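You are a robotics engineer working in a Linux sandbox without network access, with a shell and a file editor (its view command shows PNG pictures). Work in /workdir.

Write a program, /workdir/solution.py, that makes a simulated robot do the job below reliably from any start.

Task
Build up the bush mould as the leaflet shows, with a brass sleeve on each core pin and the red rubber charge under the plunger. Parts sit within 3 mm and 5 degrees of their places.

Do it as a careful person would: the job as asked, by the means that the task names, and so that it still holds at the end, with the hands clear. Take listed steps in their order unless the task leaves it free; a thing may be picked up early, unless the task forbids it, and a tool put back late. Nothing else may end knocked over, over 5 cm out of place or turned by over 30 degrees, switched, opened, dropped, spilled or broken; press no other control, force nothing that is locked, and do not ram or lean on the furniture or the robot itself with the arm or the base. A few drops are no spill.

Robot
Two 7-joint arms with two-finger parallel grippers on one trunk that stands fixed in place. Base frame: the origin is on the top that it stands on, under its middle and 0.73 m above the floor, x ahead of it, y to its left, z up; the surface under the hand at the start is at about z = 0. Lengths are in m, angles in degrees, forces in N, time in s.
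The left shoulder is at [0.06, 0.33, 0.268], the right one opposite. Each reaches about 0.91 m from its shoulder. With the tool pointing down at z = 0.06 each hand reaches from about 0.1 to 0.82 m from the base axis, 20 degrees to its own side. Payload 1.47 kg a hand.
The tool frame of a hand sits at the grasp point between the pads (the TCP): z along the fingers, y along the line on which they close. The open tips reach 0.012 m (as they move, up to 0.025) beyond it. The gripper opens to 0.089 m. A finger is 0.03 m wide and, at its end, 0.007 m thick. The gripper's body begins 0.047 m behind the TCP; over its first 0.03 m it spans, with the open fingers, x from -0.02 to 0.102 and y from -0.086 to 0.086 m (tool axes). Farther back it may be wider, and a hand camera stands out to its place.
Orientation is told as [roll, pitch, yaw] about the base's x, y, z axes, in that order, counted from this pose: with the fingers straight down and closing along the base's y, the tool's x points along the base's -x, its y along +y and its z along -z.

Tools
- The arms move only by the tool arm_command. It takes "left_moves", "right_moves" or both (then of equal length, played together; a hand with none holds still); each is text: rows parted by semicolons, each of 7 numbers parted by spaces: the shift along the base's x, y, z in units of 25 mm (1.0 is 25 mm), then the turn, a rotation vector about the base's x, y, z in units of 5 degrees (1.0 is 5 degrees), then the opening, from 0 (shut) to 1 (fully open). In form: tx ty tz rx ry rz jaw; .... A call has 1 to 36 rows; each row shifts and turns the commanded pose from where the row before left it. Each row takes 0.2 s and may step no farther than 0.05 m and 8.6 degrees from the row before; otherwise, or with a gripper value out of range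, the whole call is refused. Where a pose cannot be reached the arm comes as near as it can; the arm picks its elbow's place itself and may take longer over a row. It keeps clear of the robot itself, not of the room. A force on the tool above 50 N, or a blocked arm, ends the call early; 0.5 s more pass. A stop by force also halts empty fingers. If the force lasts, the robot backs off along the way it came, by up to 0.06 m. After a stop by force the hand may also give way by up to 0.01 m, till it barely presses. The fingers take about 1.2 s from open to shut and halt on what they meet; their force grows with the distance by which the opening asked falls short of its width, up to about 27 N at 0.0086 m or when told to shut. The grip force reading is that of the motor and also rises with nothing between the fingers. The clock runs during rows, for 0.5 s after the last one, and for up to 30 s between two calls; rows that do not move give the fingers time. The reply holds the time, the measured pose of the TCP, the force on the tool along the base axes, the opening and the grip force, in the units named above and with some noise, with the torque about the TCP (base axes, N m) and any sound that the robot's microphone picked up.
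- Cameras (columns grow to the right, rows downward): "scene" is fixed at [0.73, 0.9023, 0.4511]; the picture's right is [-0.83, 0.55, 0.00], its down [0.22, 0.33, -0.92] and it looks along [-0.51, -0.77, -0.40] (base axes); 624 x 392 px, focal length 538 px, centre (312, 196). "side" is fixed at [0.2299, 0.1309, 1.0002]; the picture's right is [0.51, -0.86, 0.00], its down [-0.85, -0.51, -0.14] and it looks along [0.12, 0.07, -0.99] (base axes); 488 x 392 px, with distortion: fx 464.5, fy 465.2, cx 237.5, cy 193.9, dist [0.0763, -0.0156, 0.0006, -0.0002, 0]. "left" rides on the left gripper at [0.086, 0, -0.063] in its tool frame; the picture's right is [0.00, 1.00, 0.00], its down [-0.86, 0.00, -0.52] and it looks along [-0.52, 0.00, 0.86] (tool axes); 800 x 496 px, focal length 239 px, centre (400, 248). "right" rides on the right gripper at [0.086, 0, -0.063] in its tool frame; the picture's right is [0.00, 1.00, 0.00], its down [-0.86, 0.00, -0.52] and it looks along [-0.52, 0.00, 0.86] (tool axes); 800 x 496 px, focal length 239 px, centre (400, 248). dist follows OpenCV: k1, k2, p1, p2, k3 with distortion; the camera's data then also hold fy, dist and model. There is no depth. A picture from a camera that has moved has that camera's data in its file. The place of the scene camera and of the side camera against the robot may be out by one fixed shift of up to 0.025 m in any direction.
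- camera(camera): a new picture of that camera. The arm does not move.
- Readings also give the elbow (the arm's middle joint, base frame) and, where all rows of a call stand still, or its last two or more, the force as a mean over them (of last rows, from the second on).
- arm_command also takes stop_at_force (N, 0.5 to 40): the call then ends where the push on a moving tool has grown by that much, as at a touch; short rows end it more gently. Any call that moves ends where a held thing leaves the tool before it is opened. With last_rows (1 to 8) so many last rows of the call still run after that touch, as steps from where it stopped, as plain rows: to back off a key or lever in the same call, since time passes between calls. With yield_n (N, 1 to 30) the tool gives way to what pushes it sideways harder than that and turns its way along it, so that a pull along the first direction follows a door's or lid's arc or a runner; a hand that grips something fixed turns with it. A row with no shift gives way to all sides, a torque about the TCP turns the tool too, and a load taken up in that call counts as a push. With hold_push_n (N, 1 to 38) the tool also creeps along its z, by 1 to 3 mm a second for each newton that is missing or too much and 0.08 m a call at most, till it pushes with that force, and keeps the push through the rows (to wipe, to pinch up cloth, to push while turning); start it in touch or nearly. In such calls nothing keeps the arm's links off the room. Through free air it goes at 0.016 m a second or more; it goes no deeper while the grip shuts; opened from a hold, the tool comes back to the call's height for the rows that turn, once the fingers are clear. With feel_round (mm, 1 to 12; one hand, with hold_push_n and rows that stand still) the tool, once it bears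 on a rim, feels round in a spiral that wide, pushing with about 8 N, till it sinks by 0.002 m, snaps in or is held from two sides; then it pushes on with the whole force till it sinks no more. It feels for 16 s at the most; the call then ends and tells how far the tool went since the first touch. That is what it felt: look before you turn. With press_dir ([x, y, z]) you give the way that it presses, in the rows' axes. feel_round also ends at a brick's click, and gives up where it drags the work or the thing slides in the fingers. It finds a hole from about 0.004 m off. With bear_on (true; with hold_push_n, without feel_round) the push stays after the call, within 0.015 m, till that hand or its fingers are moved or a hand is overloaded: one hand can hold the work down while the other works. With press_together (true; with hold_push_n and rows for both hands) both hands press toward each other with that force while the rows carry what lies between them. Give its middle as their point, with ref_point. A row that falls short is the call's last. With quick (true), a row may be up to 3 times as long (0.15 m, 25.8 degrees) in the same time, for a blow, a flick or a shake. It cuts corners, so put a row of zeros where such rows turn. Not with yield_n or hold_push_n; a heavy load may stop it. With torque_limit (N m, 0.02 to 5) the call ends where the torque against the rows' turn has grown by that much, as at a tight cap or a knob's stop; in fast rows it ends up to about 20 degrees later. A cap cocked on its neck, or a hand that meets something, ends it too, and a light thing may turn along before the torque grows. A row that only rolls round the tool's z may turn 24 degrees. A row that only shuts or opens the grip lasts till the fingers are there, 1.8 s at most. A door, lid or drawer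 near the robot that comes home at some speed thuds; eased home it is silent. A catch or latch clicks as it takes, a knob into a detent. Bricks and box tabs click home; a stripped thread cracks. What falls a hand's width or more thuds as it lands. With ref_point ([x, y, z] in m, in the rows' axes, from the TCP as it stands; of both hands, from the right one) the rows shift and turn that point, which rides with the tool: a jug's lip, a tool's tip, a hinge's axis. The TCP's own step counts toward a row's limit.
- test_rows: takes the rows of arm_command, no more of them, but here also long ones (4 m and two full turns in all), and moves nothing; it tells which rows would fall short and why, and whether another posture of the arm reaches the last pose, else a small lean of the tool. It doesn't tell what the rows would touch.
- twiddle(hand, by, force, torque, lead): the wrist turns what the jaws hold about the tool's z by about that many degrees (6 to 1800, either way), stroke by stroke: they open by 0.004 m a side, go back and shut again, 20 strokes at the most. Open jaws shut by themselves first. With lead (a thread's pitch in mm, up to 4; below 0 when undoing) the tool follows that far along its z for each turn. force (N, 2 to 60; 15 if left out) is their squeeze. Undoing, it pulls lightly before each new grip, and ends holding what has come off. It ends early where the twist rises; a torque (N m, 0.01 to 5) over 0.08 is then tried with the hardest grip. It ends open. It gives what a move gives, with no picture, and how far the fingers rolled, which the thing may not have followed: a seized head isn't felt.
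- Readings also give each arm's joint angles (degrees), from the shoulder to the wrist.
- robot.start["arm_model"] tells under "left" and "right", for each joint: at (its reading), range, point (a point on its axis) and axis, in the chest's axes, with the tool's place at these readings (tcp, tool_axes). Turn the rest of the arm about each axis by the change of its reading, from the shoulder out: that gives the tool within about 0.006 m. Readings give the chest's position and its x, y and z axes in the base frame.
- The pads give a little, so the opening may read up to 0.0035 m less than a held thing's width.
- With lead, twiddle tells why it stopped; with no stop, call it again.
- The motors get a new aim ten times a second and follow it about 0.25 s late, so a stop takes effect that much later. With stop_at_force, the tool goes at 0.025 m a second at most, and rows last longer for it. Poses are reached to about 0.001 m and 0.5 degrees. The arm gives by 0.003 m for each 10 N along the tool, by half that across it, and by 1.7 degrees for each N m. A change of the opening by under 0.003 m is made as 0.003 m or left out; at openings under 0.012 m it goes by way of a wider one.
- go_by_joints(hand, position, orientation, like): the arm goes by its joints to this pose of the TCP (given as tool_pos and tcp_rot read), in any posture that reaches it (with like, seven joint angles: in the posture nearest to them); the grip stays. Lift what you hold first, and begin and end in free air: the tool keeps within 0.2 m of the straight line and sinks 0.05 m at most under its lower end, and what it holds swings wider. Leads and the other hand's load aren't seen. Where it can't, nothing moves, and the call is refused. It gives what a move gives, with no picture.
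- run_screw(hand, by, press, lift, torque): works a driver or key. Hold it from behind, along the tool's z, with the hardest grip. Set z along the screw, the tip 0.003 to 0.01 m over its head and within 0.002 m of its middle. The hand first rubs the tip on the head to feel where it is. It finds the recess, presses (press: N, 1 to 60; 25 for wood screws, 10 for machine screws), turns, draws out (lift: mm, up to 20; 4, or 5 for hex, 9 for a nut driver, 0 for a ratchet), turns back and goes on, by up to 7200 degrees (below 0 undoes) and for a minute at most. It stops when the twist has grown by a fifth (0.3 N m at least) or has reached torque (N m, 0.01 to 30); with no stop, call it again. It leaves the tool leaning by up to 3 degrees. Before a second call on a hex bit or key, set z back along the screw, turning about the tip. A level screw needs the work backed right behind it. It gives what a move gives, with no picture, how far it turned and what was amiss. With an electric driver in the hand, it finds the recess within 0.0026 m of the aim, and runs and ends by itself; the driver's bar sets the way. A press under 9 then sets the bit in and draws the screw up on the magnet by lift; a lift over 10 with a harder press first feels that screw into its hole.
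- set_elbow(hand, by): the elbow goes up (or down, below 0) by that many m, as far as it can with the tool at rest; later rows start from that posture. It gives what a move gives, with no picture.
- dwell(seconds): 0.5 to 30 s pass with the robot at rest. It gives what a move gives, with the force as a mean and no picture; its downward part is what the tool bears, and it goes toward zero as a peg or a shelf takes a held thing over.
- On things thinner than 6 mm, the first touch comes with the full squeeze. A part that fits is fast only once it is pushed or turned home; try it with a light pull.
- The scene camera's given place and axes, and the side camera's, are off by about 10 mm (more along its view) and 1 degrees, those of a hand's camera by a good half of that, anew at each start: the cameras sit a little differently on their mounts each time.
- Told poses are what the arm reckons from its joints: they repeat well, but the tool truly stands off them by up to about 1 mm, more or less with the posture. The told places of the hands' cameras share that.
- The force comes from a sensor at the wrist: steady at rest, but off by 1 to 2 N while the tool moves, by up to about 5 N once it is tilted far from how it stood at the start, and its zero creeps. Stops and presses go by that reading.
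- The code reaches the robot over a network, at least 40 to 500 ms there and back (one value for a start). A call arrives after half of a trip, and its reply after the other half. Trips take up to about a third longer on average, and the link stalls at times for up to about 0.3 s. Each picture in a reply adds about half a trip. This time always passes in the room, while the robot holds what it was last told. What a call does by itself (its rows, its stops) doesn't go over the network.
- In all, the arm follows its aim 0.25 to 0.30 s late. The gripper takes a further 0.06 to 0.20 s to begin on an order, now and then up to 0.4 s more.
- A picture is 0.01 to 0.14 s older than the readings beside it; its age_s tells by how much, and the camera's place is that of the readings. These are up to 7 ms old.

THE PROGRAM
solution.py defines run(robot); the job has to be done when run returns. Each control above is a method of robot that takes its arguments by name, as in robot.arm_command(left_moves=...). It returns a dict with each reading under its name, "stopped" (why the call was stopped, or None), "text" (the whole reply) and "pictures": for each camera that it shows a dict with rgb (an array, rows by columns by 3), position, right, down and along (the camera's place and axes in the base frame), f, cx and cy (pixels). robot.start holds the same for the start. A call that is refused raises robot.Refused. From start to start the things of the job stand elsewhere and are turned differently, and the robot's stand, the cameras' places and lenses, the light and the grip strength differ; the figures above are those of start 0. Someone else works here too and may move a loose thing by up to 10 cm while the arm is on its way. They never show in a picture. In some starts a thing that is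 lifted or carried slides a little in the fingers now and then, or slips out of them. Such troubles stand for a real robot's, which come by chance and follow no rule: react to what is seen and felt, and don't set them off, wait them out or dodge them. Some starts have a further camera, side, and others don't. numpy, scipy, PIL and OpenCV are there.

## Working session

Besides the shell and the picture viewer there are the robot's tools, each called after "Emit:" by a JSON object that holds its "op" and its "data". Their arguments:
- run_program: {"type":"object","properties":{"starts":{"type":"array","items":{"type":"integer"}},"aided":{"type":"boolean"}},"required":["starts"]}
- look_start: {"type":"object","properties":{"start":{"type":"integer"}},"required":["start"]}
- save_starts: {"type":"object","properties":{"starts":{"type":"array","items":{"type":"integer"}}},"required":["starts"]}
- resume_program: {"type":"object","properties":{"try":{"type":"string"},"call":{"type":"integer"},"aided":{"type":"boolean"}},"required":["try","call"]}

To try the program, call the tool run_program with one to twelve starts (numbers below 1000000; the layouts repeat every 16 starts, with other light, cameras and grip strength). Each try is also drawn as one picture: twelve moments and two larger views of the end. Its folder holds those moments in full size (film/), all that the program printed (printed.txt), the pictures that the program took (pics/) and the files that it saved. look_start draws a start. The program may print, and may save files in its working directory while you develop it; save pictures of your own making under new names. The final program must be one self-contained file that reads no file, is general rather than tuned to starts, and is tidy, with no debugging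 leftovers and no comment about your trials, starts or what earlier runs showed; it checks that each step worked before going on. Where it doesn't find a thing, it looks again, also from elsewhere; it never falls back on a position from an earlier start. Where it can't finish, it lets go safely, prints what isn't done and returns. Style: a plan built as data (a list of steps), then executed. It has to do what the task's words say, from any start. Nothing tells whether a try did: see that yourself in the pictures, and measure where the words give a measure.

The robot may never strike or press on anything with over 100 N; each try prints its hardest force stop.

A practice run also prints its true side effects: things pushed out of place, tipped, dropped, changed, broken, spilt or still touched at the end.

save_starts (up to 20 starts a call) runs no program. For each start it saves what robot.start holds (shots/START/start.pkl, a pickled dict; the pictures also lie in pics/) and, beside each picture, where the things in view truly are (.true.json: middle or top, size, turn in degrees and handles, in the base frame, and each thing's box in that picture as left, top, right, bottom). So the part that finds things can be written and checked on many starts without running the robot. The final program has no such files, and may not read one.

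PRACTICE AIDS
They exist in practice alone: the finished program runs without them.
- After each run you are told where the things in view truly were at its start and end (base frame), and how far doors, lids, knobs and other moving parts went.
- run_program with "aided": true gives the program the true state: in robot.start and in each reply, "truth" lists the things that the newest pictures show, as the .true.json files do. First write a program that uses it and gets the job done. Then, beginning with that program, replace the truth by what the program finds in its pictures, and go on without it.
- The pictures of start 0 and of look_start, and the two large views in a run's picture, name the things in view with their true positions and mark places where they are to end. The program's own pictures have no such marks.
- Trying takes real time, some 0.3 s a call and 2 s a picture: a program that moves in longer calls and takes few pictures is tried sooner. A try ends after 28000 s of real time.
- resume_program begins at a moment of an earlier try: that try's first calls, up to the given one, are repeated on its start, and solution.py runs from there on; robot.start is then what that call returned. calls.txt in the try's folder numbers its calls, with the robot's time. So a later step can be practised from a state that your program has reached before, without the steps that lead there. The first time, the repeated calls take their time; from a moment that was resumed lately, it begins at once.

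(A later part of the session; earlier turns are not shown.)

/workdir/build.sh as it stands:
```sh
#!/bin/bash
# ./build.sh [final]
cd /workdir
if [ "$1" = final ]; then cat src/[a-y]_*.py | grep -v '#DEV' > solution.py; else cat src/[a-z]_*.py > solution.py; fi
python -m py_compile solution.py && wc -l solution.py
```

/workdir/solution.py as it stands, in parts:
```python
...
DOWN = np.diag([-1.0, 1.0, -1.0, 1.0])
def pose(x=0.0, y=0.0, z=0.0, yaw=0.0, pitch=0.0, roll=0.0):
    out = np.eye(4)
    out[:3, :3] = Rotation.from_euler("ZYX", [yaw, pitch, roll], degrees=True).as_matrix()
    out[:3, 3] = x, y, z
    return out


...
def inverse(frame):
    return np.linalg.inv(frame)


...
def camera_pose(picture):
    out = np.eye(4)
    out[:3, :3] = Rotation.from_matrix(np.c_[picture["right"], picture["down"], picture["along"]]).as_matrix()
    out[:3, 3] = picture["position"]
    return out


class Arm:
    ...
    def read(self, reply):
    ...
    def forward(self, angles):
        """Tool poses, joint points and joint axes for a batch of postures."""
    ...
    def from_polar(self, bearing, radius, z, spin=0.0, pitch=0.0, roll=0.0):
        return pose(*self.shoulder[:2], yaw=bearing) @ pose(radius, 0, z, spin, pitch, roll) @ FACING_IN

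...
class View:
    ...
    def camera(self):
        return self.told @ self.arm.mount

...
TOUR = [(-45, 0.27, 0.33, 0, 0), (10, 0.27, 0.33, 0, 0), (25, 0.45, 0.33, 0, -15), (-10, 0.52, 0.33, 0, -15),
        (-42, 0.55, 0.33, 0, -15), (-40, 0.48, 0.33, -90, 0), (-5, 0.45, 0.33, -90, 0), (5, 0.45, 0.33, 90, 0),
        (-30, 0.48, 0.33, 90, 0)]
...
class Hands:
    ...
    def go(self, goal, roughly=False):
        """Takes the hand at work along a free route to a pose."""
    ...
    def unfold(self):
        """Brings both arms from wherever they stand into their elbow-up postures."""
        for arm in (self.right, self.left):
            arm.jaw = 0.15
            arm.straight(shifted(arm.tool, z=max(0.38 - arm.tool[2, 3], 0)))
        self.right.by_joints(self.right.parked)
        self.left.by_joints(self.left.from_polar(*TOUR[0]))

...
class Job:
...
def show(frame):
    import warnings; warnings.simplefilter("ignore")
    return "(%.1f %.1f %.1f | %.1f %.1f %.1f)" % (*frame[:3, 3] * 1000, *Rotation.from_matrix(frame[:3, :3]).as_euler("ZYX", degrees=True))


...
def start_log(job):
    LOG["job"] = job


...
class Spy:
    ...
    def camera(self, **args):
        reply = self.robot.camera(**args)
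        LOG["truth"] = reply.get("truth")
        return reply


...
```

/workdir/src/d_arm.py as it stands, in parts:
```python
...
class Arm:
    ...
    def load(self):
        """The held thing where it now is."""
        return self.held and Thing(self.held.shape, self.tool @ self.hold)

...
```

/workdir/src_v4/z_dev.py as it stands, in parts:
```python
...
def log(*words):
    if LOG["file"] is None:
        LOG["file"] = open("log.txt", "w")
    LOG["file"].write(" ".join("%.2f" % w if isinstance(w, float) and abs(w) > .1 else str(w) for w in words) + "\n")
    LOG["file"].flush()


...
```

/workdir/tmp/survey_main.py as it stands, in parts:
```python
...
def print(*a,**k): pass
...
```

```bash
cd /workdir && cat src/h_bench.py src/i_hands.py
```

```text
# ---------------------------------------------------------------------------------------------------
# Keeping track of the things
# ---------------------------------------------------------------------------------------------------

SURE, PLAIN, LIKELY = 0.66, 0.55, 0.42  # support: in any picture, in pictures from all round, if nothing fits better
FAINT, FAIR = 0.2, 0.6                  # template scores
FOUND = 0.3                             # support times template score that a thing needs at a new place
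STAY = [pose()]
NUDGES = STAY + [pose(x, y) for x, y in ((0.005, 0), (-0.005, 0), (0, 0.005), (0, -0.005))]


def period_of(thing):
    """By how much a thing has to turn on the bench to look the same again; 0 if it always does."""
    if thing.shape.radius:
        return 0 if thing.upright else 180
    return 360 if thing.shape in (BLOCK, LEAFLET) or not thing.upright else 180


@dataclass
class Sighting:
    pose: np.ndarray
    support: float
    score: float = FAIR
    holder: Thing = None

    @property
    def merit(self):
        return self.support * self.score


class Bench:
    """What is known of the things, and how pictures bring that up to date."""

    def __init__(self):
        self.base, self.block, self.leaflet, self.pot = (Thing(shape, pose()) for shape in (BASE, BLOCK, LEAFLET, POT))
        self.things = [self.base, self.block, self.leaflet, self.pot]
        self.things += [Thing(shape, pose()) for shape in (PLATE, CHARGE, PLUNGER, SLEEVE, SLEEVE, SLEEVE)]
        self.things += [Thing(shape, pose(*at, STORE_FLOOR), self.block) for shape in STORES for at in STORES[shape]]
        self.missing = [thing for thing in self.things if not thing.holder]
        self.spots = np.zeros((0, 3))  # where parts may be put down, and how much room there is

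    @property
    def scene(self):
        return [thing for thing in self.things if (thing.holder or thing) not in self.missing]

    def group(self, thing):
        """A thing's holder, or itself, with all that is set into it."""
        root = thing.holder or thing
        return [root] + [other for other in self.things if other.holder is root]

    def lose(self, thing):
        root = thing.holder or thing
        if root not in self.missing:
            self.missing.append(root)

    def accept(self, thing, sighting):
        move_group(self.group(thing), sighting.pose)
        thing.holder = sighting.holder
        if thing in self.missing:
            self.missing.remove(thing)

    def target(self, step):
        play = inverse(self.base.pose) @ self.pot.pose if step.follows_pot and self.pot.holder else pose()
        return self.base.pose @ pose(step.x, 0, step.seat) @ pose(*step.follows_pot * play[:2, 3], 0, wrap(heading(play), 180))

    def filled(self, shape, place):
        return any(thing.holder and thing.shape is shape and distance(thing.pose, place) < 0.008 for thing in self.things)

    def is_done(self, step):
        return self.filled(step.shape, self.target(step))

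    def free_spots(self, shape):
        """Where there is room to put a part down, the nearest to the mould first."""
        room = np.hypot(shape.length, shape.height) / 2 + 0.02
        spots = self.spots[self.spots[:, 2] > room] * (1, 1, 0)
        for thing in self.scene:
            if thing.shape is not LEAFLET and thing.bottom < 0.005:
                spots = spots[~thing.contains(spots, room + 0.02)]
        return spots[np.argsort(np.linalg.norm(spots - self.base.middle, axis=1))]

    def in_socket(self, thing, place, holder, views):
        """How a part shows in a place of the block or the mould; it counts as set in only if it sits true."""
        before, thing.pose = thing.pose, place
        doubt = spread(0.5, 0.5, 4, 0.5, 0.5, 0.01) if thing.shape.radius else spread(3, 3, 1.5, 1.5, 1.5, 3)
        share = best_fit(views, [thing], self.scene, place, doubt, STAY, 5.0)
        off, thing.pose = inverse(place) @ thing.pose, before
        log("in socket", thing.shape.name, show(off), share)  #DEV
        if distance(off, pose()) > TOLERANCE or angle_between(off, pose()) > TURN_TOLERANCE:
            return Sighting(place @ off, share)
        return Sighting(place if thing.shape.radius else place @ pose(*off[:2, 3], 0, heading(off)), share, FAIR, holder)

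    def in_sockets(self, thing, views):
        places = [(self.block.pose @ pose(*at, STORE_FLOOR), self.block) for at in STORES.get(thing.shape, ())]
        places += [(self.target(step), self.base) for step in PLAN if step.shape is thing.shape]
        return [self.in_socket(thing, *place, views) for place in places if not self.filled(thing.shape, place[0])]

    def sightings(self, views, chart, thing, count, starts=STAY, fallen=False):
        """Where a thing's group shows, the best first; a fallen part may be on its side, or on or in another thing."""
        things = self.group(thing)
        root, before, shape = things[0], things[0].pose, things[0].shape
        others = [other for other in self.scene if other not in things]
        solids = [other for other in others if other.shape is not LEAFLET]
        found, postures, levels = [], [pose() if root.upright else on_side(shape)], {max(round(root.bottom, 3), 0.0)}
        if fallen and shape not in (BASE, BLOCK):
            found, postures = self.in_sockets(root, views), [pose(), on_side(shape)]
            levels = {0.0} | {round(other.top, 3) for other in solids if other.shape.boxes}
        for posture, z in itertools.product(postures, levels):
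            move_group(things, posture)
            pattern = joint_template(things) if root.upright else fallen_template(shape)
            for frame, score in chart.best_poses(pattern, period_of(root), 2 if z else count, z, solids):
                if score > FAINT:
                    move_group(things, frame @ posture)
                    share = fit_resting(views, things, others + things, starts, 3.0 if len(views) > 3 else 4.0, solids)
                    found.append(Sighting(root.pose, share, score))
                    if (fallen and shape.radius and not root.upright and share < 0.75
                            and any(solid.contains(root.middle, shape.height / 2) for solid in solids)):
                        share = fit_leaning(views, root, others + things, solids)
                        found.append(Sighting(root.pose, share - 0.05, score))
        move_group(things, before)
        return sorted((sighting for sighting in found if sighting.support > 0), key=lambda sighting: -sighting.merit)

    def play(self, step, thing, views):
        """Measures the base and the plates on it each by itself; gives how far one of them is off its place."""
        plates = [other for other in self.group(self.base) if other.shape in (PLATE, POT)]
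        for things in [[other for other in self.group(self.base) if other not in plates]] + [[plate] for plate in plates]:
            fit_resting(views, things, self.scene, STAY, 3.0)
        log("play", *[show(inverse(self.base.pose) @ plate.pose) for plate in plates], (thing.pose - self.target(step))[:2, 3].round(4))  #DEV
        return (thing.pose - self.target(step))[:2, 3]

    def observe(self, thing, views):
        """Finds a thing's group at its last place or near it; tells how far it has moved, or None."""
        things = self.group(thing)
        root, before, middle = things[0], things[0].pose, things[0].middle
        for starts in (STAY, NUDGES):
            move_group(things, before)
            share = fit_resting(views, things, self.scene, starts)
            if share >= SURE:
                break
        else:
            log("   doubt", root.shape.name, share, show(root.pose))  #DEV
            chart = Chart(views, (middle[:2] - 0.13, middle[:2] + 0.13), 0.0015 if root.shape.radius else 0.002)
            found = self.sightings(views, chart, root, 4, NUDGES)
            log_sightings("   search", root, found)  #DEV
            if found and found[0].merit > FOUND and found[0].support > share + 0.08:
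                move_group(things, found[0].pose)
            elif share < LIKELY:
                move_group(things, before)
                return None
        if root.upright:
            turn = heading(root.pose) - heading(before)
            move_group(things, root.pose @ pose(yaw=(wrap(turn, period_of(root)) if period_of(root) else 0.0) - turn))
        moved = np.linalg.norm(root.middle - middle) + np.radians(angle_between(root.pose, before)) * root.shape.length / 2
        log("seen", root.shape.name, share, show(root.pose), "moved %.1f" % (moved * 1000))  #DEV
        return moved


# ---------------------------------------------------------------------------------------------------
# Moving about and looking
# ---------------------------------------------------------------------------------------------------

# Tool poses about the shoulder: bearing, radius, height, spin, pitch
TOUR = [(-45, 0.27, 0.33, 0, 0), (10, 0.27, 0.33, 0, 0), (25, 0.45, 0.33, 0, -15), (-10, 0.52, 0.33, 0, -15),
        (-42, 0.55, 0.33, 0, -15), (-40, 0.48, 0.33, -90, 0), (-5, 0.45, 0.33, -90, 0), (5, 0.45, 0.33, 90, 0),
        (-30, 0.48, 0.33, 90, 0)]
SWEEP = [(bearing, 0.3, 0.33, spin, 0) for spin, bearings in ((0, (-60, -20, 20, 60)), (90, (45, 0, -45))) for bearing in bearings]

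# Tool poses about a place that is looked at: spin, height, sideways shift
ALL_ROUND = ((0, 0.16, 0), (-100, 0.13, 0), (-50, 0.075, 0), (40, 0.13, 0), (110, 0.075, 0))
FROM_THREE_SIDES = ((0, 0.16, 0.06), (-90, 0.14, -0.06), (90, 0.14, -0.06))


class Hands:
    """Both arms, one of them at work, and their ways about the bench."""

    def __init__(self, robot, bench):
        self.arms = self.left, self.right = Arm(robot, "left"), Arm(robot, "right")
        self.arm, self.bench = self.left, bench

    def room(self, arm, without=None):
        return Room(arm, self.arms, [thing for thing in self.bench.scene if thing not in (without, arm.held)])

    def route(self, goal):
        arm = self.arm
        return self.room(arm).route(goal, max(arm.opening, arm.jaw * FULL_OPENING))

    def go(self, goal, roughly=False):
        """Takes the hand at work along a free route to a pose."""
        arm = self.arm
        self.rise()
        arm.lift_elbow()
        if arm.fell_short or arm.twisted:
            arm.unwind()
        path = self.route(goal)
        if path is None:
            raise Setback("there is no free route")
        if arm.follow(path):
            raise Setback("the hand was stopped on its way")
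        arm.fell_short = distance(arm.tool, goal) > 0.004 or angle_between(arm.tool, goal) > 2.5
        if arm.fell_short and not roughly:
            raise Setback("the hand didn't get where it was sent")

    def creep(self, goal, step=0.005):
        """A straight move that ends at the first touch."""
        if self.arm.straight(goal, step, stop_at_force=5):
            raise Setback("something is in the way")

    def align(self, goal):
        """Brings the tool closely to a pose; it comes in the same way each time, so that the joints' play repeats."""
        arm = self.arm
        away = shifted(goal, *1.2 * MM * unit(np.cross((0, 0, 1), goal[:3, 3] - arm.shoulder))[:2], 3 * MM)
        for _ in range(3):
            if np.linalg.norm((arm.tool - goal)[:2, 3]) < 0.45 * MM and angle_between(arm.tool, goal) < 0.6:
                return
            if arm.follow([away, away, goal]):
                raise Setback("something is in the way")

    def rise(self):
        """Lifts the hand till it and its load are clear of everything on the bench."""
        arm = self.arm
        height = TRAVEL_HEIGHT - min(lowest_tip(arm.tool, 0.02), arm.load.bottom if arm.held else np.inf)
        if height > 0.003:
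            way = self.room(arm).way_up(arm.tool, arm.opening, max(height, 0.012))[0]
            if arm.follow([shifted(arm.tool, z=0.002), shifted(arm.tool, z=0.006)] + way):
                raise Setback("the hand was stopped on its way up")

    def park(self):
        self.go(self.arm.parked)

    def engage(self, arm):
        """Makes an arm the one at work, with its camera calibrated and the other one out of the way."""
        if arm is not self.arm:
            self.park()
            self.arm = arm
        if not arm.calibrated and self.bench.base not in self.bench.missing:
            self.calibrate()

    def unfold(self):
        """Brings both arms from wherever they stand into their elbow-up postures."""
        for arm in (self.right, self.left):
            arm.jaw = 0.15
            arm.straight(shifted(arm.tool, z=max(0.38 - arm.tool[2, 3], 0)))
        self.right.by_joints(self.right.parked)
        self.left.by_joints(self.left.from_polar(*TOUR[0]))

    def tour(self, stops):
        """Pictures of the bench from some poses about the shoulder."""
        views = []
        for bearing, *rest in stops:
            tool = self.arm.from_polar(self.arm.side * bearing, *rest)
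            if self.route(tool):
                self.go(tool, roughly=True)
                views.append(self.arm.look())
        return views

    def views_of(self, place, stops):
        """Pictures of a place from above, from as near to some stops as the arm can come."""
        arm, room, views = self.arm, self.room(self.arm), []
        bearing = arm.to_polar(pose(*place) @ DOWN)[0]
        for spin, height, side in stops:
            for rise, lean in itertools.product((0, 0.06, 0.14), (0, -15, 15, -30, 30)):
                tool = pose(*place, bearing, lean) @ pose(0, 0, height + rise, spin) @ FACING_IN @ pose(-0.02, side)
                if (lowest_tip(tool, 0.02) > TRAVEL_HEIGHT + 0.04 * bool(arm.held)
                        and room.gap([tool], arm.jaw * FULL_OPENING) > 0.015 and self.route(tool)):
                    self.go(tool, roughly=True)
                    views.append(arm.look())
                    break
        return views

    def survey(self):
        """Finds all things, and roughly how the left camera sits; what isn't plain to see stays missing."""
        bench, views = self.bench, self.tour(TOUR)
        if len(views) < 3:
            raise Setback("the bench can't be looked over")
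        rough = Chart(views, WORK_AREA, 0.005)
        landmarks = [Thing(shape, frame) for shape in (BASE, POT) for frame, _ in rough.best_poses(template(shape), 180, 1)]
        fit(views, [resting([landmark]) for landmark in landmarks], (), 10, self.left)
        charts = Chart(views, WORK_AREA, 0.0025), Chart(views, LEAFLET_AREA, 0.004)
        for thing in list(bench.missing):
            found = bench.sightings(views, charts[thing is bench.leaflet], thing, 5 if thing.shape.radius else 3, NUDGES if thing is bench.leaflet else STAY)
            log_sightings("found", thing, found)  #DEV
            if found:
                bench.accept(thing, found[0])
                if found[0].merit < FOUND and thing is not bench.leaflet:
                    bench.lose(thing)
        bench.spots = charts[0].bare_spots([thing for thing in bench.scene if thing is not bench.leaflet])

    def calibrate(self):
        """Finds how the camera of the arm at work sits, from pictures of the mould from all round."""
        arm, bench = self.arm, self.bench
        things, arm.jaw = bench.group(bench.base), 0.6
        views = self.views_of((*bench.base.pose[:2, 3], max(thing.top for thing in things)), ALL_ROUND)
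        if len(views) < 3:
            raise Setback("the mould can't be looked at from all round")
        known, mount, results = bench.base.pose, arm.mount, []
        for shift in [np.zeros(3), *0.012 * np.eye(3), *-0.012 * np.eye(3)]:
            arm.mount = mount @ pose(*shift)
            move_group(things, known)
            for reach in (10, 3):
                fit(views, [resting(things)], bench.scene, reach, arm)
            results.append((np.median([support([view], things, bench.scene) for view in views]), arm.mount, bench.base.pose))
            log("calibrate", arm.name, show(arm.mount), show(bench.base.pose), [round(support([view], things, bench.scene), 2) for view in views])  #DEV
            if results[-1][0] > SURE:
                break
        share, arm.mount, seen = max(results, key=lambda result: result[0])
        if share < LIKELY:
            arm.mount = mount
            move_group(things, known)
            bench.lose(bench.base)
            raise Setback("the mould isn't where it was")
        move_group(things, pose(*seen[:2, 3], 0, heading(seen)))
        arm.calibrated = True

    def look_round(self, place, within):
        """Pictures of a place from three sides, and their chart so far around it."""
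        bench, views = self.bench, self.views_of((*place[:2], 0.02), FROM_THREE_SIDES)
        for holder in (bench.base, bench.block):
            if views and holder not in bench.missing and np.linalg.norm(holder.middle - place) < 0.15:
                bench.observe(holder, views)
        return views, Chart(views, (place[:2] - within, place[:2] + within), 0.0015)

    def searches(self, thing):
        """Pictures and charts in which a missing thing may show: of its last place, then of ever more of the bench."""
        self.engage(self.arm)
        yield self.look_round(thing.middle, 0.2)
        for arm, stops in ((self.left, TOUR), (self.left, SWEEP), (self.right, SWEEP)):
            if not self.arm.held:
                self.engage(arm)
            views = self.tour(stops)
            yield views, Chart(views, REACHED_AREA, 0.0025)

    def seek(self, thing):
        """Looks for a missing thing, and looks again from close by wherever it seems to show."""
        bench = self.bench
        for views, chart in self.searches(thing):
            found = bench.sightings(views, chart, thing, 5, NUDGES, fallen=True) if views else []
            log_sightings("seek", thing, found)  #DEV
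            for sighting in [sighting for sighting in found if sighting.support > 0.35][:3]:
                views, chart = self.look_round(Thing(thing.shape, sighting.pose).middle, 0.03)
                close = bench.sightings(views, chart, thing, 2, NUDGES, fallen=True) if len(views) > 1 else []
                log_sightings("close", thing, close)  #DEV
                if any(sighting.support > PLAIN for sighting in close):
                    bench.accept(thing, max(close, key=lambda sighting: sighting.support))
                    return
        raise Setback(f"the {thing.shape.name} can't be found")
```

```bash
cd /workdir && cat src/j_job.py src/z_dev.py
```

```text
# ---------------------------------------------------------------------------------------------------
# Carrying out the plan
# ---------------------------------------------------------------------------------------------------

ATTEMPTS = 12
SKEWS = (0, 6, -6, 12, -12, 18, -18)

# How far a part may sit from where the fingers took it: when firmly held, and after sliding
FIRM = spread(0.4, 1, 0.4, 0.5, 0.5, 0.7)
LOOSE = spread(3, 1, 3, 0.7, 4, 0.7)
SLIDES = [pose(x, 0, z, pitch=pitch) for x, z, pitch in
          ((0, 0, 0.004), (0, 0, 0.008), (0, 0, -0.004), (0.005, 0, 0), (-0.005, 0, 0), (0, 0, 10), (0, 0, -10))]


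class Job:
    def __init__(self, robot):
        self.bench = Bench()
        self.hands = Hands(robot, self.bench)

    def expect(self, thing, views, within):
        """Makes sure that a thing is still about where it was."""
        moved = self.bench.observe(thing, views)
        if moved is None:
            self.bench.lose(thing)
        if moved is None or moved > within:
            raise Setback(f"the {(thing.holder or thing).shape.name} isn't where it was")

    # ---- taking a part ----

    def rooms(self, thing):
        """The room that each arm has around a thing, with the cost of using that arm."""
        return [(self.hands.room(arm, thing), 0.0 if arm is self.hands.arm else 1.2) for arm in self.hands.arms]

    def fetch(self, step):
        """Takes a part for a step; if none can go straight to its place, one is first brought to where it can."""
        bench, shape = self.bench, step.shape
        parts = [thing for thing in bench.scene if thing.shape is shape and thing.holder is not bench.base]
        parts.sort(key=lambda thing: distance(thing.pose, bench.base.pose))
        grips = upright_grips(shape, step.tips, step.drops_in)
        for thing in parts:
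            grip = thing.upright and plan_grip(self.rooms(thing), thing, grips, bench.target(step), step.floor)
            if grip:
                return self.take(thing, grip)
        for thing in parts:
            if not (thing.upright or shape.radius):
                return self.tip_back(thing)
            kinds = ([upright_grips(shape, step.tips, skews=SKEWS)] if thing.upright else
                     [lying_grips(shape), scooping_grips(shape)])
            for grips in kinds:
                grip = plan_grip(self.rooms(thing), thing, grips)
                if grip:
                    self.take(thing, grip)
                    return self.put_down()
        raise Setback("there is no way to grip it")

    def take(self, thing, grip):
        """Comes down over a part, looking at it twice, grips it and lifts it."""
        hands, arm = self.hands, grip.arm
        log("grip", arm.name, grip.cost, show(grip.pads @ DOWN), round(grip.span, 3), round(grip.opening, 3), grip.skew)  #DEV
        hands.engage(arm)
        arm.jaw, slack = grip.opening / FULL_OPENING, 0.0 if thing.upright else 0.005
        pick = grip.pick_tool(thing)
        arm.tried.append(pick)
        height = max(TRAVEL_HEIGHT, thing.top + 0.03) - lowest_tip(pick, 0.02)
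        hands.go(hands.room(arm, thing).way_up(pick, grip.opening, height)[0][-1])
        self.expect(thing, [arm.look()], 0.008 + slack)
        hands.creep(raised(grip.pick_tool(thing), thing.top + 0.012))
        self.expect(thing, [arm.look()], 0.005 + slack)
        pick = grip.pick_tool(thing)
        if hands.room(arm, thing).gap([pick], grip.opening) <= 0:
            raise Setback("there is no room for the hand")
        hands.align(shifted(pick, z=arm.tool[2, 3] - pick[2, 3]))
        hands.creep(pick, 0.003)
        log("at pick", show(inverse(pick) @ arm.tool))  #DEV
        if thing.upright:
            view = arm.look()
            self.expect(thing, [view], 0.003)
            if thing.holder:
                best_fit([view], [thing], self.bench.scene, thing.pose, spread(1, 1, 0.1, 0.1, 0.1, 0.01), STAY, 3.0)
        arm.set_opening(0)
        thing.holder, arm.held = None, thing
        arm.hold = arm.firm_hold = grip.hold(thing, arm.tool)
        if not arm.grips or arm.opening > grip.span + 0.0025 + slack:
            arm.release()
            self.bench.lose(thing)
            raise Setback("the grip missed")
        hands.rise()
        self.check_hold(arm.look())

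    def check_hold(self, view):
        """Measures how the part sits in the fingers, and whether it has slid."""
        arm = self.hands.arm
        thing, pivot = arm.held, view.tool @ pad_frame(arm.held.shape)
        if not arm.grips:
            raise Setback("the part isn't in the fingers")
        fits = []
        for doubt, starts in ((FIRM, STAY), (LOOSE, STAY), (LOOSE, SLIDES)):
            thing.pose = view.tool @ arm.firm_hold
            fits.append((best_fit([view], [thing], (), pivot, doubt, starts, 4.0), thing.pose))
        firm, loose = fits[0], fits[2] if fits[2][0] > fits[1][0] + 0.15 else fits[1]
        points = Thing(thing.shape, pose()).skin()
        pixels, seen = view.project(apply(firm[1], points))
        shift = np.linalg.norm(view.project(apply(loose[1], points))[0] - pixels, axis=1)[seen].mean()
        slid = shift > 3 and loose[0] > firm[0] + 0.15
        log("hold", "SLID" if slid else "", "px %.1f" % shift, *[(round(s, 2), show(inverse(pivot) @ f @ inverse(view.tool @ arm.firm_hold) @ pivot)) for s, f in (firm, loose)])  #DEV
        arm.hold = inverse(view.tool) @ (loose if slid else firm)[1]
        if slid:
            arm.firm_hold = arm.hold
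        view.load = Thing(thing.shape, view.tool @ arm.hold)
        log_hold(view)  #DEV

    # ---- setting a part to rights ----

    def find_rest(self):
        """A tool pose that stands the held part on a free spot or, failing that, lays it there as it hangs."""
        arm, room = self.hands.arm, self.hands.room(self.hands.arm)
        shape = arm.held.shape
        spots = [spot for spot in self.bench.free_spots(shape) if 0.25 < np.linalg.norm((spot - arm.shoulder)[:2]) < 0.65]
        for posture, lowest in ((pose(), -0.003), (settled(shape, arm.load.pose), -np.inf)):
            tool = posture @ inverse(arm.hold)
            tips = lowest_tip(tool, shape.width)
            for spot in spots[::3] if tips > lowest else ():
                tools = [pose(*spot[:2], max(0, 0.001 - tips), yaw) @ tool for yaw in range(0, 360, 20)]
                index = best_pose(room, tools, shape.width, arm.opening + 0.009, TRAVEL_HEIGHT, 1.5)[1]
                if index is not None and self.hands.route(shifted(tools[index], z=TRAVEL_HEIGHT)):
                    return tools[index]
        raise Setback("there is nowhere to put it down")

    def put_down(self):
        hands, arm = self.hands, self.hands.arm
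        hands.rise()
        hands.go(shifted(self.find_rest(), z=TRAVEL_HEIGHT))
        self.check_hold(arm.look())
        rest, thing = self.find_rest(), arm.held
        hands.go(shifted(rest, z=TRAVEL_HEIGHT))
        hands.creep(shifted(rest, z=0.008))
        touched = arm.straight(shifted(rest, z=-0.006), 0.001, stop_at_force=3)
        if not (touched and arm.grips):
            raise Setback("it didn't come to rest")
        log("put down", show(arm.load.pose))  #DEV
        thing.pose = pose(*arm.load.middle[:2], 0, heading(arm.load.pose))
        if not arm.load.upright:
            self.bench.lose(thing)
        arm.release()
        hands.rise()

    def tip_back(self, thing):
        """Pushes a flat part that lies on its side over onto its underside."""
        way = unit(-thing.pose[:3, 2] * (1, 1, 0))
        start = pose(*(thing.middle - way * (thing.shape.height / 2 + 0.02))[:2], 0, bearing_of(way))
        tools = [raised(start @ pose(yaw=yaw, pitch=lean) @ DOWN, thing.top - 0.008) for yaw in (90, -90) for lean in (0, 20, -20)]
        for room, _ in sorted(self.rooms(thing), key=lambda entry: entry[1]):
            free = [tool for tool in tools if room.gap([shifted(tool, *share * way) for share in (0, 0.02, 0.04)], 0) > 0.002]
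            if free:
                self.hands.engage(room.arm)
                room.arm.jaw = 0.0
                self.hands.go(raised(free[0], TRAVEL_HEIGHT))
                self.bench.lose(thing)
                self.hands.creep(free[0])
                self.hands.creep(shifted(free[0], *0.04 * way), 0.003)
                return
        raise Setback("it lies on its side, with no room to tip it back")

    # ---- setting it in ----

    def bring(self, step):
        """Carries the held part to just over its place, looking at the mould on the way; gives the seated tool pose."""
        hands, base = self.hands, self.bench.base
        arm, shape = hands.arm, step.shape
        turn = best_place(hands.room(arm), shape, inverse(arm.hold), self.bench.target(step), step.floor)[1]
        if turn is None:
            raise Setback("it can't be set in as it is held")

        def tool_at(height):
            return shifted(self.bench.target(step), z=height - step.seat) @ turn @ inverse(arm.hold)

        arm.tried.append(tool_at(max(step.seat, step.floor - step.tips[0])))
        high, views = max(TRAVEL_HEIGHT, step.mouth + 0.025), []
        for side in (0.09, -0.09) if step.hides_mould else (0,):
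            stops = (shifted(tool_at(high) @ pose(y=side), z=rise) for rise in (0, 0.05, 0.1))
            stop = next(filter(hands.route, stops), None)
            if stop is not None:
                hands.go(stop)
                views.append(arm.look())
                self.check_hold(views[-1])
        if not views:
            raise Setback("the mould can't be looked at")
        self.expect(base, views, 0.008)
        if step.hides_mould:
            hands.go(tool_at(high))
        hands.creep(tool_at(step.mouth + 0.012))
        view = arm.look()
        self.check_hold(view)
        if not step.hides_mould:
            self.expect(base, [view], 0.004)
        hands.creep(tool_at(step.mouth + 0.003), 0.003)
        hands.align(tool_at(step.mouth + 0.003))
        log("at mouth", show(inverse(tool_at(step.mouth + 0.003)) @ arm.tool))  #DEV
        return tool_at(step.seat)

    def push_home(self, step, seated):
        """Lowers the held part till it is seated, or as far as the fingers can go with it."""
        arm = self.hands.arm
        deepest = shifted(seated, z=max(-0.008, step.floor + 0.002 - lowest_tip(seated, arm.opening)))
        home = max(seated[2, 3], deepest[2, 3])
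        for force in (8, 8, None, 12, 16):
            if force:
                arm.straight(shifted(arm.tool, z=deepest[2, 3] - arm.tool[2, 3]), 0.0015, stop_at_force=force)
            else:
                arm.follow([arm.tool], hold_push_n=8, feel_round=3, press_dir=[0, 0, -1])
            log("underside at", force, (arm.tool @ arm.hold)[2, 3].round(4))  #DEV
            if not arm.grips:
                raise Setback("the part isn't in the fingers")
            if arm.tool[2, 3] < home + 0.003:
                return
        raise Setback("it doesn't go in")

    def let_go(self, step):
        """Leaves the held part in its place and checks it there; gives the tool pose that held it."""
        hands, bench = self.hands, self.bench
        arm, thing, gripped = hands.arm, hands.arm.held, hands.arm.tool
        if not step.hides_mould:
            self.expect(bench.base, [arm.look()], 0.003)
        log("before release", show(inverse(bench.target(step)) @ arm.load.pose))  #DEV
        arm.release()
        thing.pose = bench.target(step)
        bench.lose(thing)
        hands.creep(raised(arm.tool, max(thing.top, step.floor) + 0.025))
        self.check_place(step, thing, [arm.look()])
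        return gripped

    def shift(self, thing, gripped, by):
        """Takes a seated part again as it was held before, and moves it aside just over its seat."""
        hands, arm = self.hands, self.hands.arm
        hands.go(raised(gripped, thing.top + 0.025))
        self.expect(thing, [arm.look()], 0.003)
        hands.creep(gripped)
        arm.set_opening(0)
        thing.holder, arm.held = None, thing
        hands.align(shifted(gripped, *by, 0.002))

    def set_in(self, step):
        """Sets the held part in its place and, where the step asks for it, in the middle of its play."""
        thing, seated = self.hands.arm.held, self.bring(step)
        for shifts_left in (2, 1, 0):
            self.push_home(step, seated)
            seated = self.let_go(step)
            if not (step.centred and thing.holder):
                return
            off = self.bench.play(step, thing, self.hands.views_of(thing.middle, FROM_THREE_SIDES))
            if np.linalg.norm(off) < SNUG or not shifts_left:
                return
            self.shift(thing, seated, -off)

    def check_place(self, step, thing, views):
        """Counts a part as set in if it plainly sits true; if not, it stays missing and is looked at from all round."""
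        bench = self.bench
        bench.accept(thing, Sighting(bench.target(step), 0.0))
        bench.observe(bench.base, views)
        sighting = bench.in_socket(thing, bench.target(step), bench.base, views)
        if sighting.holder and sighting.support > PLAIN:
            bench.accept(thing, sighting)
        else:
            bench.lose(thing)

    # ---- the whole job ----

    def take_stock(self):
        """Gets the hand clear after a setback, and looks for whatever is missing."""
        hands, arm = self.hands, self.hands.arm
        if arm.held and not arm.grips:
            arm.held.pose = pose(*arm.load.middle[:2], 0, heading(arm.tool))
            self.bench.lose(arm.held)
            arm.release()
        hands.rise()
        while self.bench.missing:
            hands.seek(self.bench.missing[0])

    def carry_out(self, step):
        """Tries a step till it is done; tells whether it is. A part that twice won't go in is gripped anew."""
        hands, tries_with_hold = self.hands, 0
        for arm in hands.arms:
            arm.tried.clear()
        for _ in range(ATTEMPTS):
            try:
                self.take_stock()
                if self.bench.is_done(step):
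                    return True
                if hands.arm.held and tries_with_hold >= 2:
                    self.put_down()
                if not hands.arm.held:
                    tries_with_hold = 0
                    self.fetch(step)
                if hands.arm.held:
                    tries_with_hold += 1
                    self.set_in(step)
            except Setback as setback:
                print(f"{step.title}: {setback}")
                log("SETBACK", setback)  #DEV
                if "found" in str(setback) or "no way" in str(setback): break  #DEV
        return self.bench.is_done(step)

    def withdraw(self):
        """Lets go of whatever is still held, and takes the hands clear."""
        hands = self.hands
        for action in (self.put_down, hands.park) if hands.arm.held and hands.arm.grips else (hands.park,):
            try:
                action()
            except Setback as setback:
                print(f"withdrawing: {setback}")


def run(robot):
    job = Job(robot)
    start_log(job)  #DEV
    steps = list(PLAN)
    try:
        job.hands.unfold()
        job.hands.survey()
        while steps and job.carry_out(steps[0]):
            log("==== done:", steps[0].title)  #DEV
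            steps.pop(0)
    except Setback as setback:
        print(setback)
    job.withdraw()
    print("Not done: " + ", ".join(step.title for step in steps) if steps else "The mould is built.")




import pickle, time, traceback
LOG = {"job": None, "views": [], "file": None, "truth": None, "last": {}}
TRUE_NAMES = {"mould base": "base", "mould plunger": "plunger", "mould leaflet": "leaflet"}


def show(frame):
    import warnings; warnings.simplefilter("ignore")
    return "(%.1f %.1f %.1f | %.1f %.1f %.1f)" % (*frame[:3, 3] * 1000, *Rotation.from_matrix(frame[:3, :3]).as_euler("ZYX", degrees=True))


def log(*words):
    if LOG["file"] is None:
        LOG["file"] = open("log.txt", "w")
    LOG["file"].write(" ".join("%.2f" % w if isinstance(w, float) and abs(w) > .1 else str(w) for w in words) + "\n")
    LOG["file"].flush()


def log_sightings(tag, thing, found):
    log(tag, thing.shape.name, *["%s%s%s %.2f*%.2f" % ((Thing(thing.shape, f.pose).middle * 1000).round().astype(int).tolist(), "u" if tilt(f.pose) < 20 else "l", "S" if f.holder else "", f.support, f.score) for f in found[:3]])


def start_log(job):
    LOG["job"] = job


def log_reply(arm, reply):
    log("    %.1f %s %s F%s T%s w%.1f g%.0f j%s %s" % (reply["time_s"], arm.name[0], show(arm.tool @ DOWN), arm.force.round(1).tolist(),
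        np.round(reply[arm.name + "_ft_torque"], 2).tolist(), arm.opening * 1000, arm.squeeze, arm.angles[[2, 3, 6]].round().astype(int).tolist(), (reply["stopped"] or "")[:160]))
    sounds = [l for l in reply.get("text", "").splitlines() if "sound" in l.lower() or "heard" in l.lower()]
    if sounds: log("SOUND", sounds)
    if reply["stopped"] and "as much as was asked" not in reply["stopped"]: log("STOPPED", reply["stopped"][:200])


def true_things():
    truth = LOG["truth"] or []
    return truth.get("things", []) if isinstance(truth, dict) else truth


def log_hold(view):
    near = [t for t in true_things() if TRUE_NAMES.get(t["name"], t["name"]) == view.load.shape.name]
    if near:
        t = min(near, key=lambda t: np.linalg.norm(np.array(t["centre"]) - view.load.middle))
        log("   true-est", ((np.array(t["centre"]) - view.load.middle) @ view.tool[:3, :3] * 1000).round(1).tolist(), "tilt true", t["tilt"], "est %.1f" % tilt(view.load.pose))


def log_view(view, picture):
    job = LOG["job"]
    index = len(LOG["views"])
    LOG["views"].append(dict(pic={k: v for k, v in picture.items() if k != "rgb"}, arm=view.arm.name, lens=view.arm.lens, mount=view.arm.mount, opening=view.opening,
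                             scene=[(t.shape.name, t.pose, t.holder and t.holder.shape.name, t is view.arm.held) for t in job.bench.scene], hold=view.arm.hold, firm=view.arm.firm_hold, truth=true_things()))
    log("    view", index)
    pickle.dump(LOG["views"], open("views.pkl", "wb"))


class Spy:
    def __init__(self, robot):
        self.robot = robot

    def __getattr__(self, name):
        return getattr(self.robot, name)

    def camera(self, **args):
        reply = self.robot.camera(**args)
        LOG["truth"] = reply.get("truth")
        return reply


real_run = run


def run(robot):
    try:
        real_run(Spy(robot))
    except Exception:
        log(traceback.format_exc())
        print(traceback.format_exc()[-300:])
```

```bash
cd /workdir && ls runs | tail -30 && cat > tmp/t50.py <<'EOF'
import sys,pickle,re,numpy as np
sys.path.insert(0,'/workdir')
from scipy.spatial.transform import Rotation
def campose(p):
    o=np.eye(4);o[:3,:3]=Rotation.from_matrix(np.c_[p["right"],p["down"],p["along"]]).as_matrix();o[:3,3]=p["position"];return o
for run in sys.argv[1:]:
    V=pickle.load(open(f'runs/{run}/views.pkl','rb'))
    last={}
    D={'l':[], 'r':[]}
    for line in open(f'runs/{run}/log.txt'):
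        m=re.match(r'\s+[\d.]+ ([lr]) \(([-\d. ]+)\|([-\d. ]+)\)',line)
        if m: last[m[1]]=(np.array(m[2].split(),float),np.array(m[3].split(),float))
        m=re.match(r'\s+view (\d+)',line)
        if m:
            v=V[int(m[1])]
            t=campose(v['pic'])@np.linalg.inv(v['lens'])
            a=v['arm'][0]
            R=Rotation.from_euler('ZYX',last[a][1],degrees=True).as_matrix()@np.diag([-1,1,-1.])
            d=t[:3,3]*1000-last[a][0]
            dr=Rotation.from_matrix(R.T@t[:3,:3]).as_rotvec(degrees=True)
            D[a].append(np.r_[d,d@R,dr])
    for a in D:
        if D[a]:
            d=np.array(D[a]);print(run,a,len(d),'mean',d.mean(0).round(2),'std',d.std(0).round(2))
EOF
python tmp/t50.py 014_start39 014_start33 014_start35 014_start44 016_start39; python - <<'EOF'
import pickle
V=pickle.load(open('/workdir/runs/014_start39/views.pkl','rb'))
print(V[20]['pic']); print(V[20]['lens'])
EOF
```

```text
009_start1
009_start3
009_start5
009_start8
010_start12
010_start13
010_start7
010_start9
011_start2
011_start4
011_start6
012_start2
012_start4
013_start13
013_start2
013_start4
013_start6
014_start32
014_start33
014_start35
014_start37
014_start39
014_start40
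014_start41
014_start42
014_start43
014_start44
014_start46
014_start47
016_start39
014_start39 l 86 mean [-0.99 -0.26  0.29 -0.45  0.88 -0.31 -0.1  -0.09 -0.04] std [0.24 0.27 0.18 0.33 0.28 0.19 0.04 0.05 0.03]
014_start39 r 29 mean [-1.17  0.05 -0.02 -0.75 -0.83 -0.12 -0.08 -0.14  0.06] std [0.31 0.47 0.16 0.57 0.3  0.2  0.06 0.04 0.04]
014_start33 l 110 mean [-0.43 -0.59 -0.04 -0.43  0.52  0.08  0.05 -0.08  0.03] std [0.27 0.28 0.22 0.36 0.28 0.22 0.05 0.04 0.03]
014_start35 l 116 mean [-0.09 -1.06  0.14  0.05  1.09 -0.14  0.03 -0.    0.04] std [0.46 0.29 0.18 0.41 0.26 0.18 0.04 0.04 0.03]
014_start44 l 110 mean [ 0.82  0.36 -0.24  0.68 -0.7   0.22 -0.14  0.06 -0.02] std [0.34 0.37 0.2  0.25 0.22 0.19 0.04 0.05 0.03]
016_start39 l 73 mean [-0.83 -0.41  0.27 -0.54  0.64 -0.36 -0.06 -0.11 -0.04] std [0.28 0.45 0.22 0.49 0.37 0.22 0.05 0.06 0.04]
016_start39 r 24 mean [-0.83  0.34  0.09 -0.92 -0.63 -0.18 -0.08 -0.11  0.05] std [0.63 0.72 0.26 0.49 0.45 0.3  0.08 0.06 0.03]
{'position': array([ 0.5821, -0.1116,  0.1264]), 'right': array([-0.5906, -0.807 ,  0.0015]), 'down': array([-0.6935,  0.5085,  0.5104]), 'along': array([-0.4126,  0.3003, -0.86  ]), 'f': 238.8, 'cx': 400.0, 'cy': 248.0, 'age_s': 0.028}
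[[-1.10264387e-03 -8.56706429e-01 -5.15803140e-01  8.65005664e-02]
 [ 9.99999288e-01 -7.09269329e-04 -9.59682975e-04 -2.49028487e-04]
 [ 4.56323227e-04 -5.15803831e-01  8.56706601e-01 -6.30000000e-02]
 [ 0.00000000e+00  0.00000000e+00  0.00000000e+00  1.00000000e+00]]
```

```bash
cd /workdir && ./build.sh && cat >> solution.py <<'EOF'


def run(robot):
    job = Job(robot)
    start_log(job)
    hands = job.hands
    arm = hands.left
    def both(tag, reply):
        roll, pitch, yaw = reply["left_tcp_rot"]
        tool = pose(*reply["left_tool_pos"], yaw, pitch, roll) @ DOWN
        cam = camera_pose(reply["pictures"]["left"]) if "left" in reply.get("pictures", {}) else None
        fk = arm.forward(np.array(reply["left_joint angles"]))[0][0]
        print(tag, show(tool @ DOWN), "lens", None if cam is None else show(inverse(tool) @ cam), "fk", ((fk - tool)[:3, 3] * 1000).round(1))
    both("start", robot.start)
    both("cam", robot.camera(camera="left"))
    both("cam", robot.camera(camera="left"))
    hands.unfold()
    for stop in TOUR[:5]:
        goal = arm.from_polar(*stop)
        hands.go(goal, roughly=True)
        print("move ", show(arm.tool @ DOWN), "goal", show(goal @ DOWN))
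        both("cam  ", robot.camera(camera="left"))
    both("move", robot.arm_command(left_moves="0 0 0 0 0 0 0.15"))
EOF
```

```text
1981 solution.py
```

Emit:
{"op": "run_program", "data": {"starts": [39], "aided": true}}

```text
start 39: the program crashed; ended at 0 s after 1 calls; force stops 0; side effects: none; picture: runs/017_start39/film.png
truly, at the start (base frame, m): mould base middle [0.509, -0.027, 0.014], turned 99.0 degrees; core pin middle [0.407, -0.043, 0.026], turned 93.0 degrees; core pin middle [0.365, -0.046, 0.026], turned 93.0 degrees; core pin middle [0.323, -0.048, 0.026], turned 93.0 degrees; guide pin middle [0.396, -0.09, 0.036], turned 93.0 degrees; guide pin middle [0.34, -0.093, 0.036], turned 93.0 degrees; brass sleeve middle [0.633, -0.1, 0.013], turned 68.0 degrees; brass sleeve middle [0.328, 0.083, 0.013], turned -50.0 degrees; brass sleeve middle [0.429, 0.116, 0.013], turned 17.0 degrees; cavity plate middle [0.73, 0.029, 0.013], turned -174.0 degrees; transfer pot middle [0.771, -0.065, 0.012], turned 179.0 degrees; rubber charge middle [0.582, 0.237, 0.006], turned -157.0 degrees; mould plunger middle [0.665, 0.13, 0.014], turned 30.0 degrees; mould leaflet middle [0.64, -0.27, 0.133], turned 178.0 degrees; pin block middle [0.366, -0.069, 0.009], turned -177.0 degrees
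truly, at the end (base frame, m): mould base middle [0.509, -0.027, 0.014], turned 99.0 degrees; core pin middle [0.407, -0.043, 0.026], turned 93.0 degrees; core pin middle [0.365, -0.046, 0.026], turned 93.0 degrees; core pin middle [0.323, -0.048, 0.026], turned 93.0 degrees; guide pin middle [0.396, -0.09, 0.036], turned 93.0 degrees; guide pin middle [0.34, -0.093, 0.036], turned 93.0 degrees; brass sleeve middle [0.633, -0.1, 0.013], turned 68.0 degrees; brass sleeve middle [0.328, 0.083, 0.013], turned -50.0 degrees; brass sleeve middle [0.429, 0.116, 0.013], turned 17.0 degrees; cavity plate middle [0.73, 0.029, 0.013], turned -174.0 degrees; transfer pot middle [0.771, -0.065, 0.012], turned 179.0 degrees; rubber charge middle [0.582, 0.237, 0.006], turned -157.0 degrees; mould plunger middle [0.665, 0.13, 0.014], turned 30.0 degrees; mould leaflet middle [0.64, -0.27, 0.133], turned 178.0 degrees; pin block middle [0.366, -0.069, 0.009], turned -177.0 degrees
start (374.5 114.3 337.0 | 0.1 0.0 0.0) lens (86.5 -0.2 -63.0 | 90.1 -0.0 -31.1) fk [ 0.3  0.1 -0.1]
Traceback (most recent call last):
  File "solution.py", line 1996, in run
    both("cam", robot.camera(camera="left"))
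    ~~~~^^^^^^^^^^^^^^^^^^^^^^^^^^^^^^^^^^^^
  File "solution.py", line 1990, in both
    roll, pitch, yaw = reply["left_tcp_rot"]
                       ~~~~~^^^^^^^^^^^^^^^^
KeyError: 'left_tcp_rot'
```

```bash
cd /workdir && ./build.sh && cat >> solution.py <<'EOF'


def run(robot):
    job = Job(robot)
    start_log(job)
    hands = job.hands
    arm = hands.left
    def both(tag, reply):
        cam = camera_pose(reply["pictures"]["left"])
        fk = arm.forward(arm.angles)[0][0]
        print(tag, show(arm.tool @ DOWN), "lens", show(inverse(arm.tool) @ cam), "fk", ((fk - arm.tool)[:3, 3] * 1000).round(1))
    both("start", robot.start)
    reply = robot.camera(camera="left")
    print(list(reply), reply["text"][:300])
    both("cam", reply)
    hands.unfold()
    for stop in TOUR[:4] + TOUR[5:6]:
        goal = arm.from_polar(*stop)
        hands.go(goal, roughly=True)
        print("goal ", show(goal @ DOWN))
        both("cam  ", robot.camera(camera="left"))
    reply = robot.arm_command(left_moves="0 0 0 0 0 0 0.15")
    arm.read(reply)
    print(list(reply["pictures"]))
    both("cam  ", robot.camera(camera="left"))
    if "left" in reply["pictures"]: both("move", reply)
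EOF
```

```text
1981 solution.py
```

Emit:
{"op": "run_program", "data": {"starts": [39], "aided": true}}

```text
start 39: the program ran to its end; ended at 28 s after 18 calls; force stops 0; side effects: none; picture: runs/018_start39/film.png
truly, at the start (base frame, m): mould base middle [0.509, -0.027, 0.014], turned 99.0 degrees; core pin middle [0.407, -0.043, 0.026], turned 93.0 degrees; core pin middle [0.365, -0.046, 0.026], turned 93.0 degrees; core pin middle [0.323, -0.048, 0.026], turned 93.0 degrees; guide pin middle [0.396, -0.09, 0.036], turned 93.0 degrees; guide pin middle [0.34, -0.093, 0.036], turned 93.0 degrees; brass sleeve middle [0.633, -0.1, 0.013], turned 68.0 degrees; brass sleeve middle [0.328, 0.083, 0.013], turned -50.0 degrees; brass sleeve middle [0.429, 0.116, 0.013], turned 17.0 degrees; cavity plate middle [0.73, 0.029, 0.013], turned -174.0 degrees; transfer pot middle [0.771, -0.065, 0.012], turned 179.0 degrees; rubber charge middle [0.582, 0.237, 0.006], turned -157.0 degrees; mould plunger middle [0.665, 0.13, 0.014], turned 30.0 degrees; mould leaflet middle [0.64, -0.27, 0.133], turned 178.0 degrees; pin block middle [0.366, -0.069, 0.009], turned -177.0 degrees
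truly, at the end (base frame, m): mould base middle [0.509, -0.027, 0.014], turned 99.0 degrees; core pin middle [0.407, -0.043, 0.026], turned 93.0 degrees; core pin middle [0.365, -0.046, 0.026], turned 93.0 degrees; core pin middle [0.323, -0.048, 0.026], turned 93.0 degrees; guide pin middle [0.396, -0.09, 0.036], turned 93.0 degrees; guide pin middle [0.34, -0.093, 0.036], turned 93.0 degrees; brass sleeve middle [0.633, -0.1, 0.013], turned 68.0 degrees; brass sleeve middle [0.328, 0.083, 0.013], turned -50.0 degrees; brass sleeve middle [0.429, 0.116, 0.013], turned 17.0 degrees; cavity plate middle [0.73, 0.029, 0.013], turned -174.0 degrees; transfer pot middle [0.771, -0.065, 0.012], turned 179.0 degrees; rubber charge middle [0.582, 0.237, 0.006], turned -157.0 degrees; mould plunger middle [0.665, 0.13, 0.014], turned 30.0 degrees; pin block middle [0.366, -0.069, 0.009], turned -177.0 degrees; mould leaflet middle [0.64, -0.27, 0.133], turned 178.0 degrees
start (374.5 114.3 337.0 | 0.1 0.0 0.0) lens (86.5 -0.2 -63.0 | 90.1 -0.0 -31.1) fk [ 0.3  0.1 -0.1]
['stopped', 'text', 'taken', 'truth', 'pictures'] taken
cam (374.5 114.3 337.0 | 0.1 0.0 0.0) lens (86.5 -0.4 -63.0 | 90.1 -0.1 -31.1) fk [ 0.3  0.1 -0.1]
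goal  (250.8 139.1 330.0 | 135.0 0.0 0.0)
cam   (251.0 139.1 330.1 | 134.6 -0.3 0.0) lens (85.9 0.5 -63.0 | 90.1 0.1 -31.2) fk [-0.2  0.4 -0.4]
goal  (325.8 376.9 330.0 | -170.0 0.0 0.0)
cam   (325.2 376.6 330.2 | -169.8 -0.2 -0.1) lens (85.7 0.4 -62.9 | 90.0 -0.0 -31.2) fk [-0.2 -0.1 -0.4]
goal  (467.7 520.2 330.0 | -155.0 15.0 0.0)
cam   (467.7 520.9 330.5 | -154.9 15.3 -0.1) lens (85.7 0.5 -63.3 | 90.1 0.0 -31.2) fk [0.2 0.2 0.3]
goal  (572.0 239.7 330.0 | 170.0 15.0 0.0)
cam   (572.5 239.8 330.1 | 170.0 14.9 -0.1) lens (86.1 0.4 -63.3 | 90.0 0.1 -31.2) fk [-0.2  0.1 -0.4]
goal  (427.6 21.5 330.0 | 50.0 0.0 0.0)
cam   (426.9 22.0 329.6 | 50.0 -0.1 0.2) lens (86.7 0.1 -63.4 | 90.0 -0.0 -31.1) fk [-0.3 -0.2  0. ]
[]
cam   (427.0 21.9 329.7 | 50.0 -0.1 0.1) lens (86.7 0.1 -63.4 | 90.0 0.1 -31.0) fk [-0.4 -0.1 -0.1]
```

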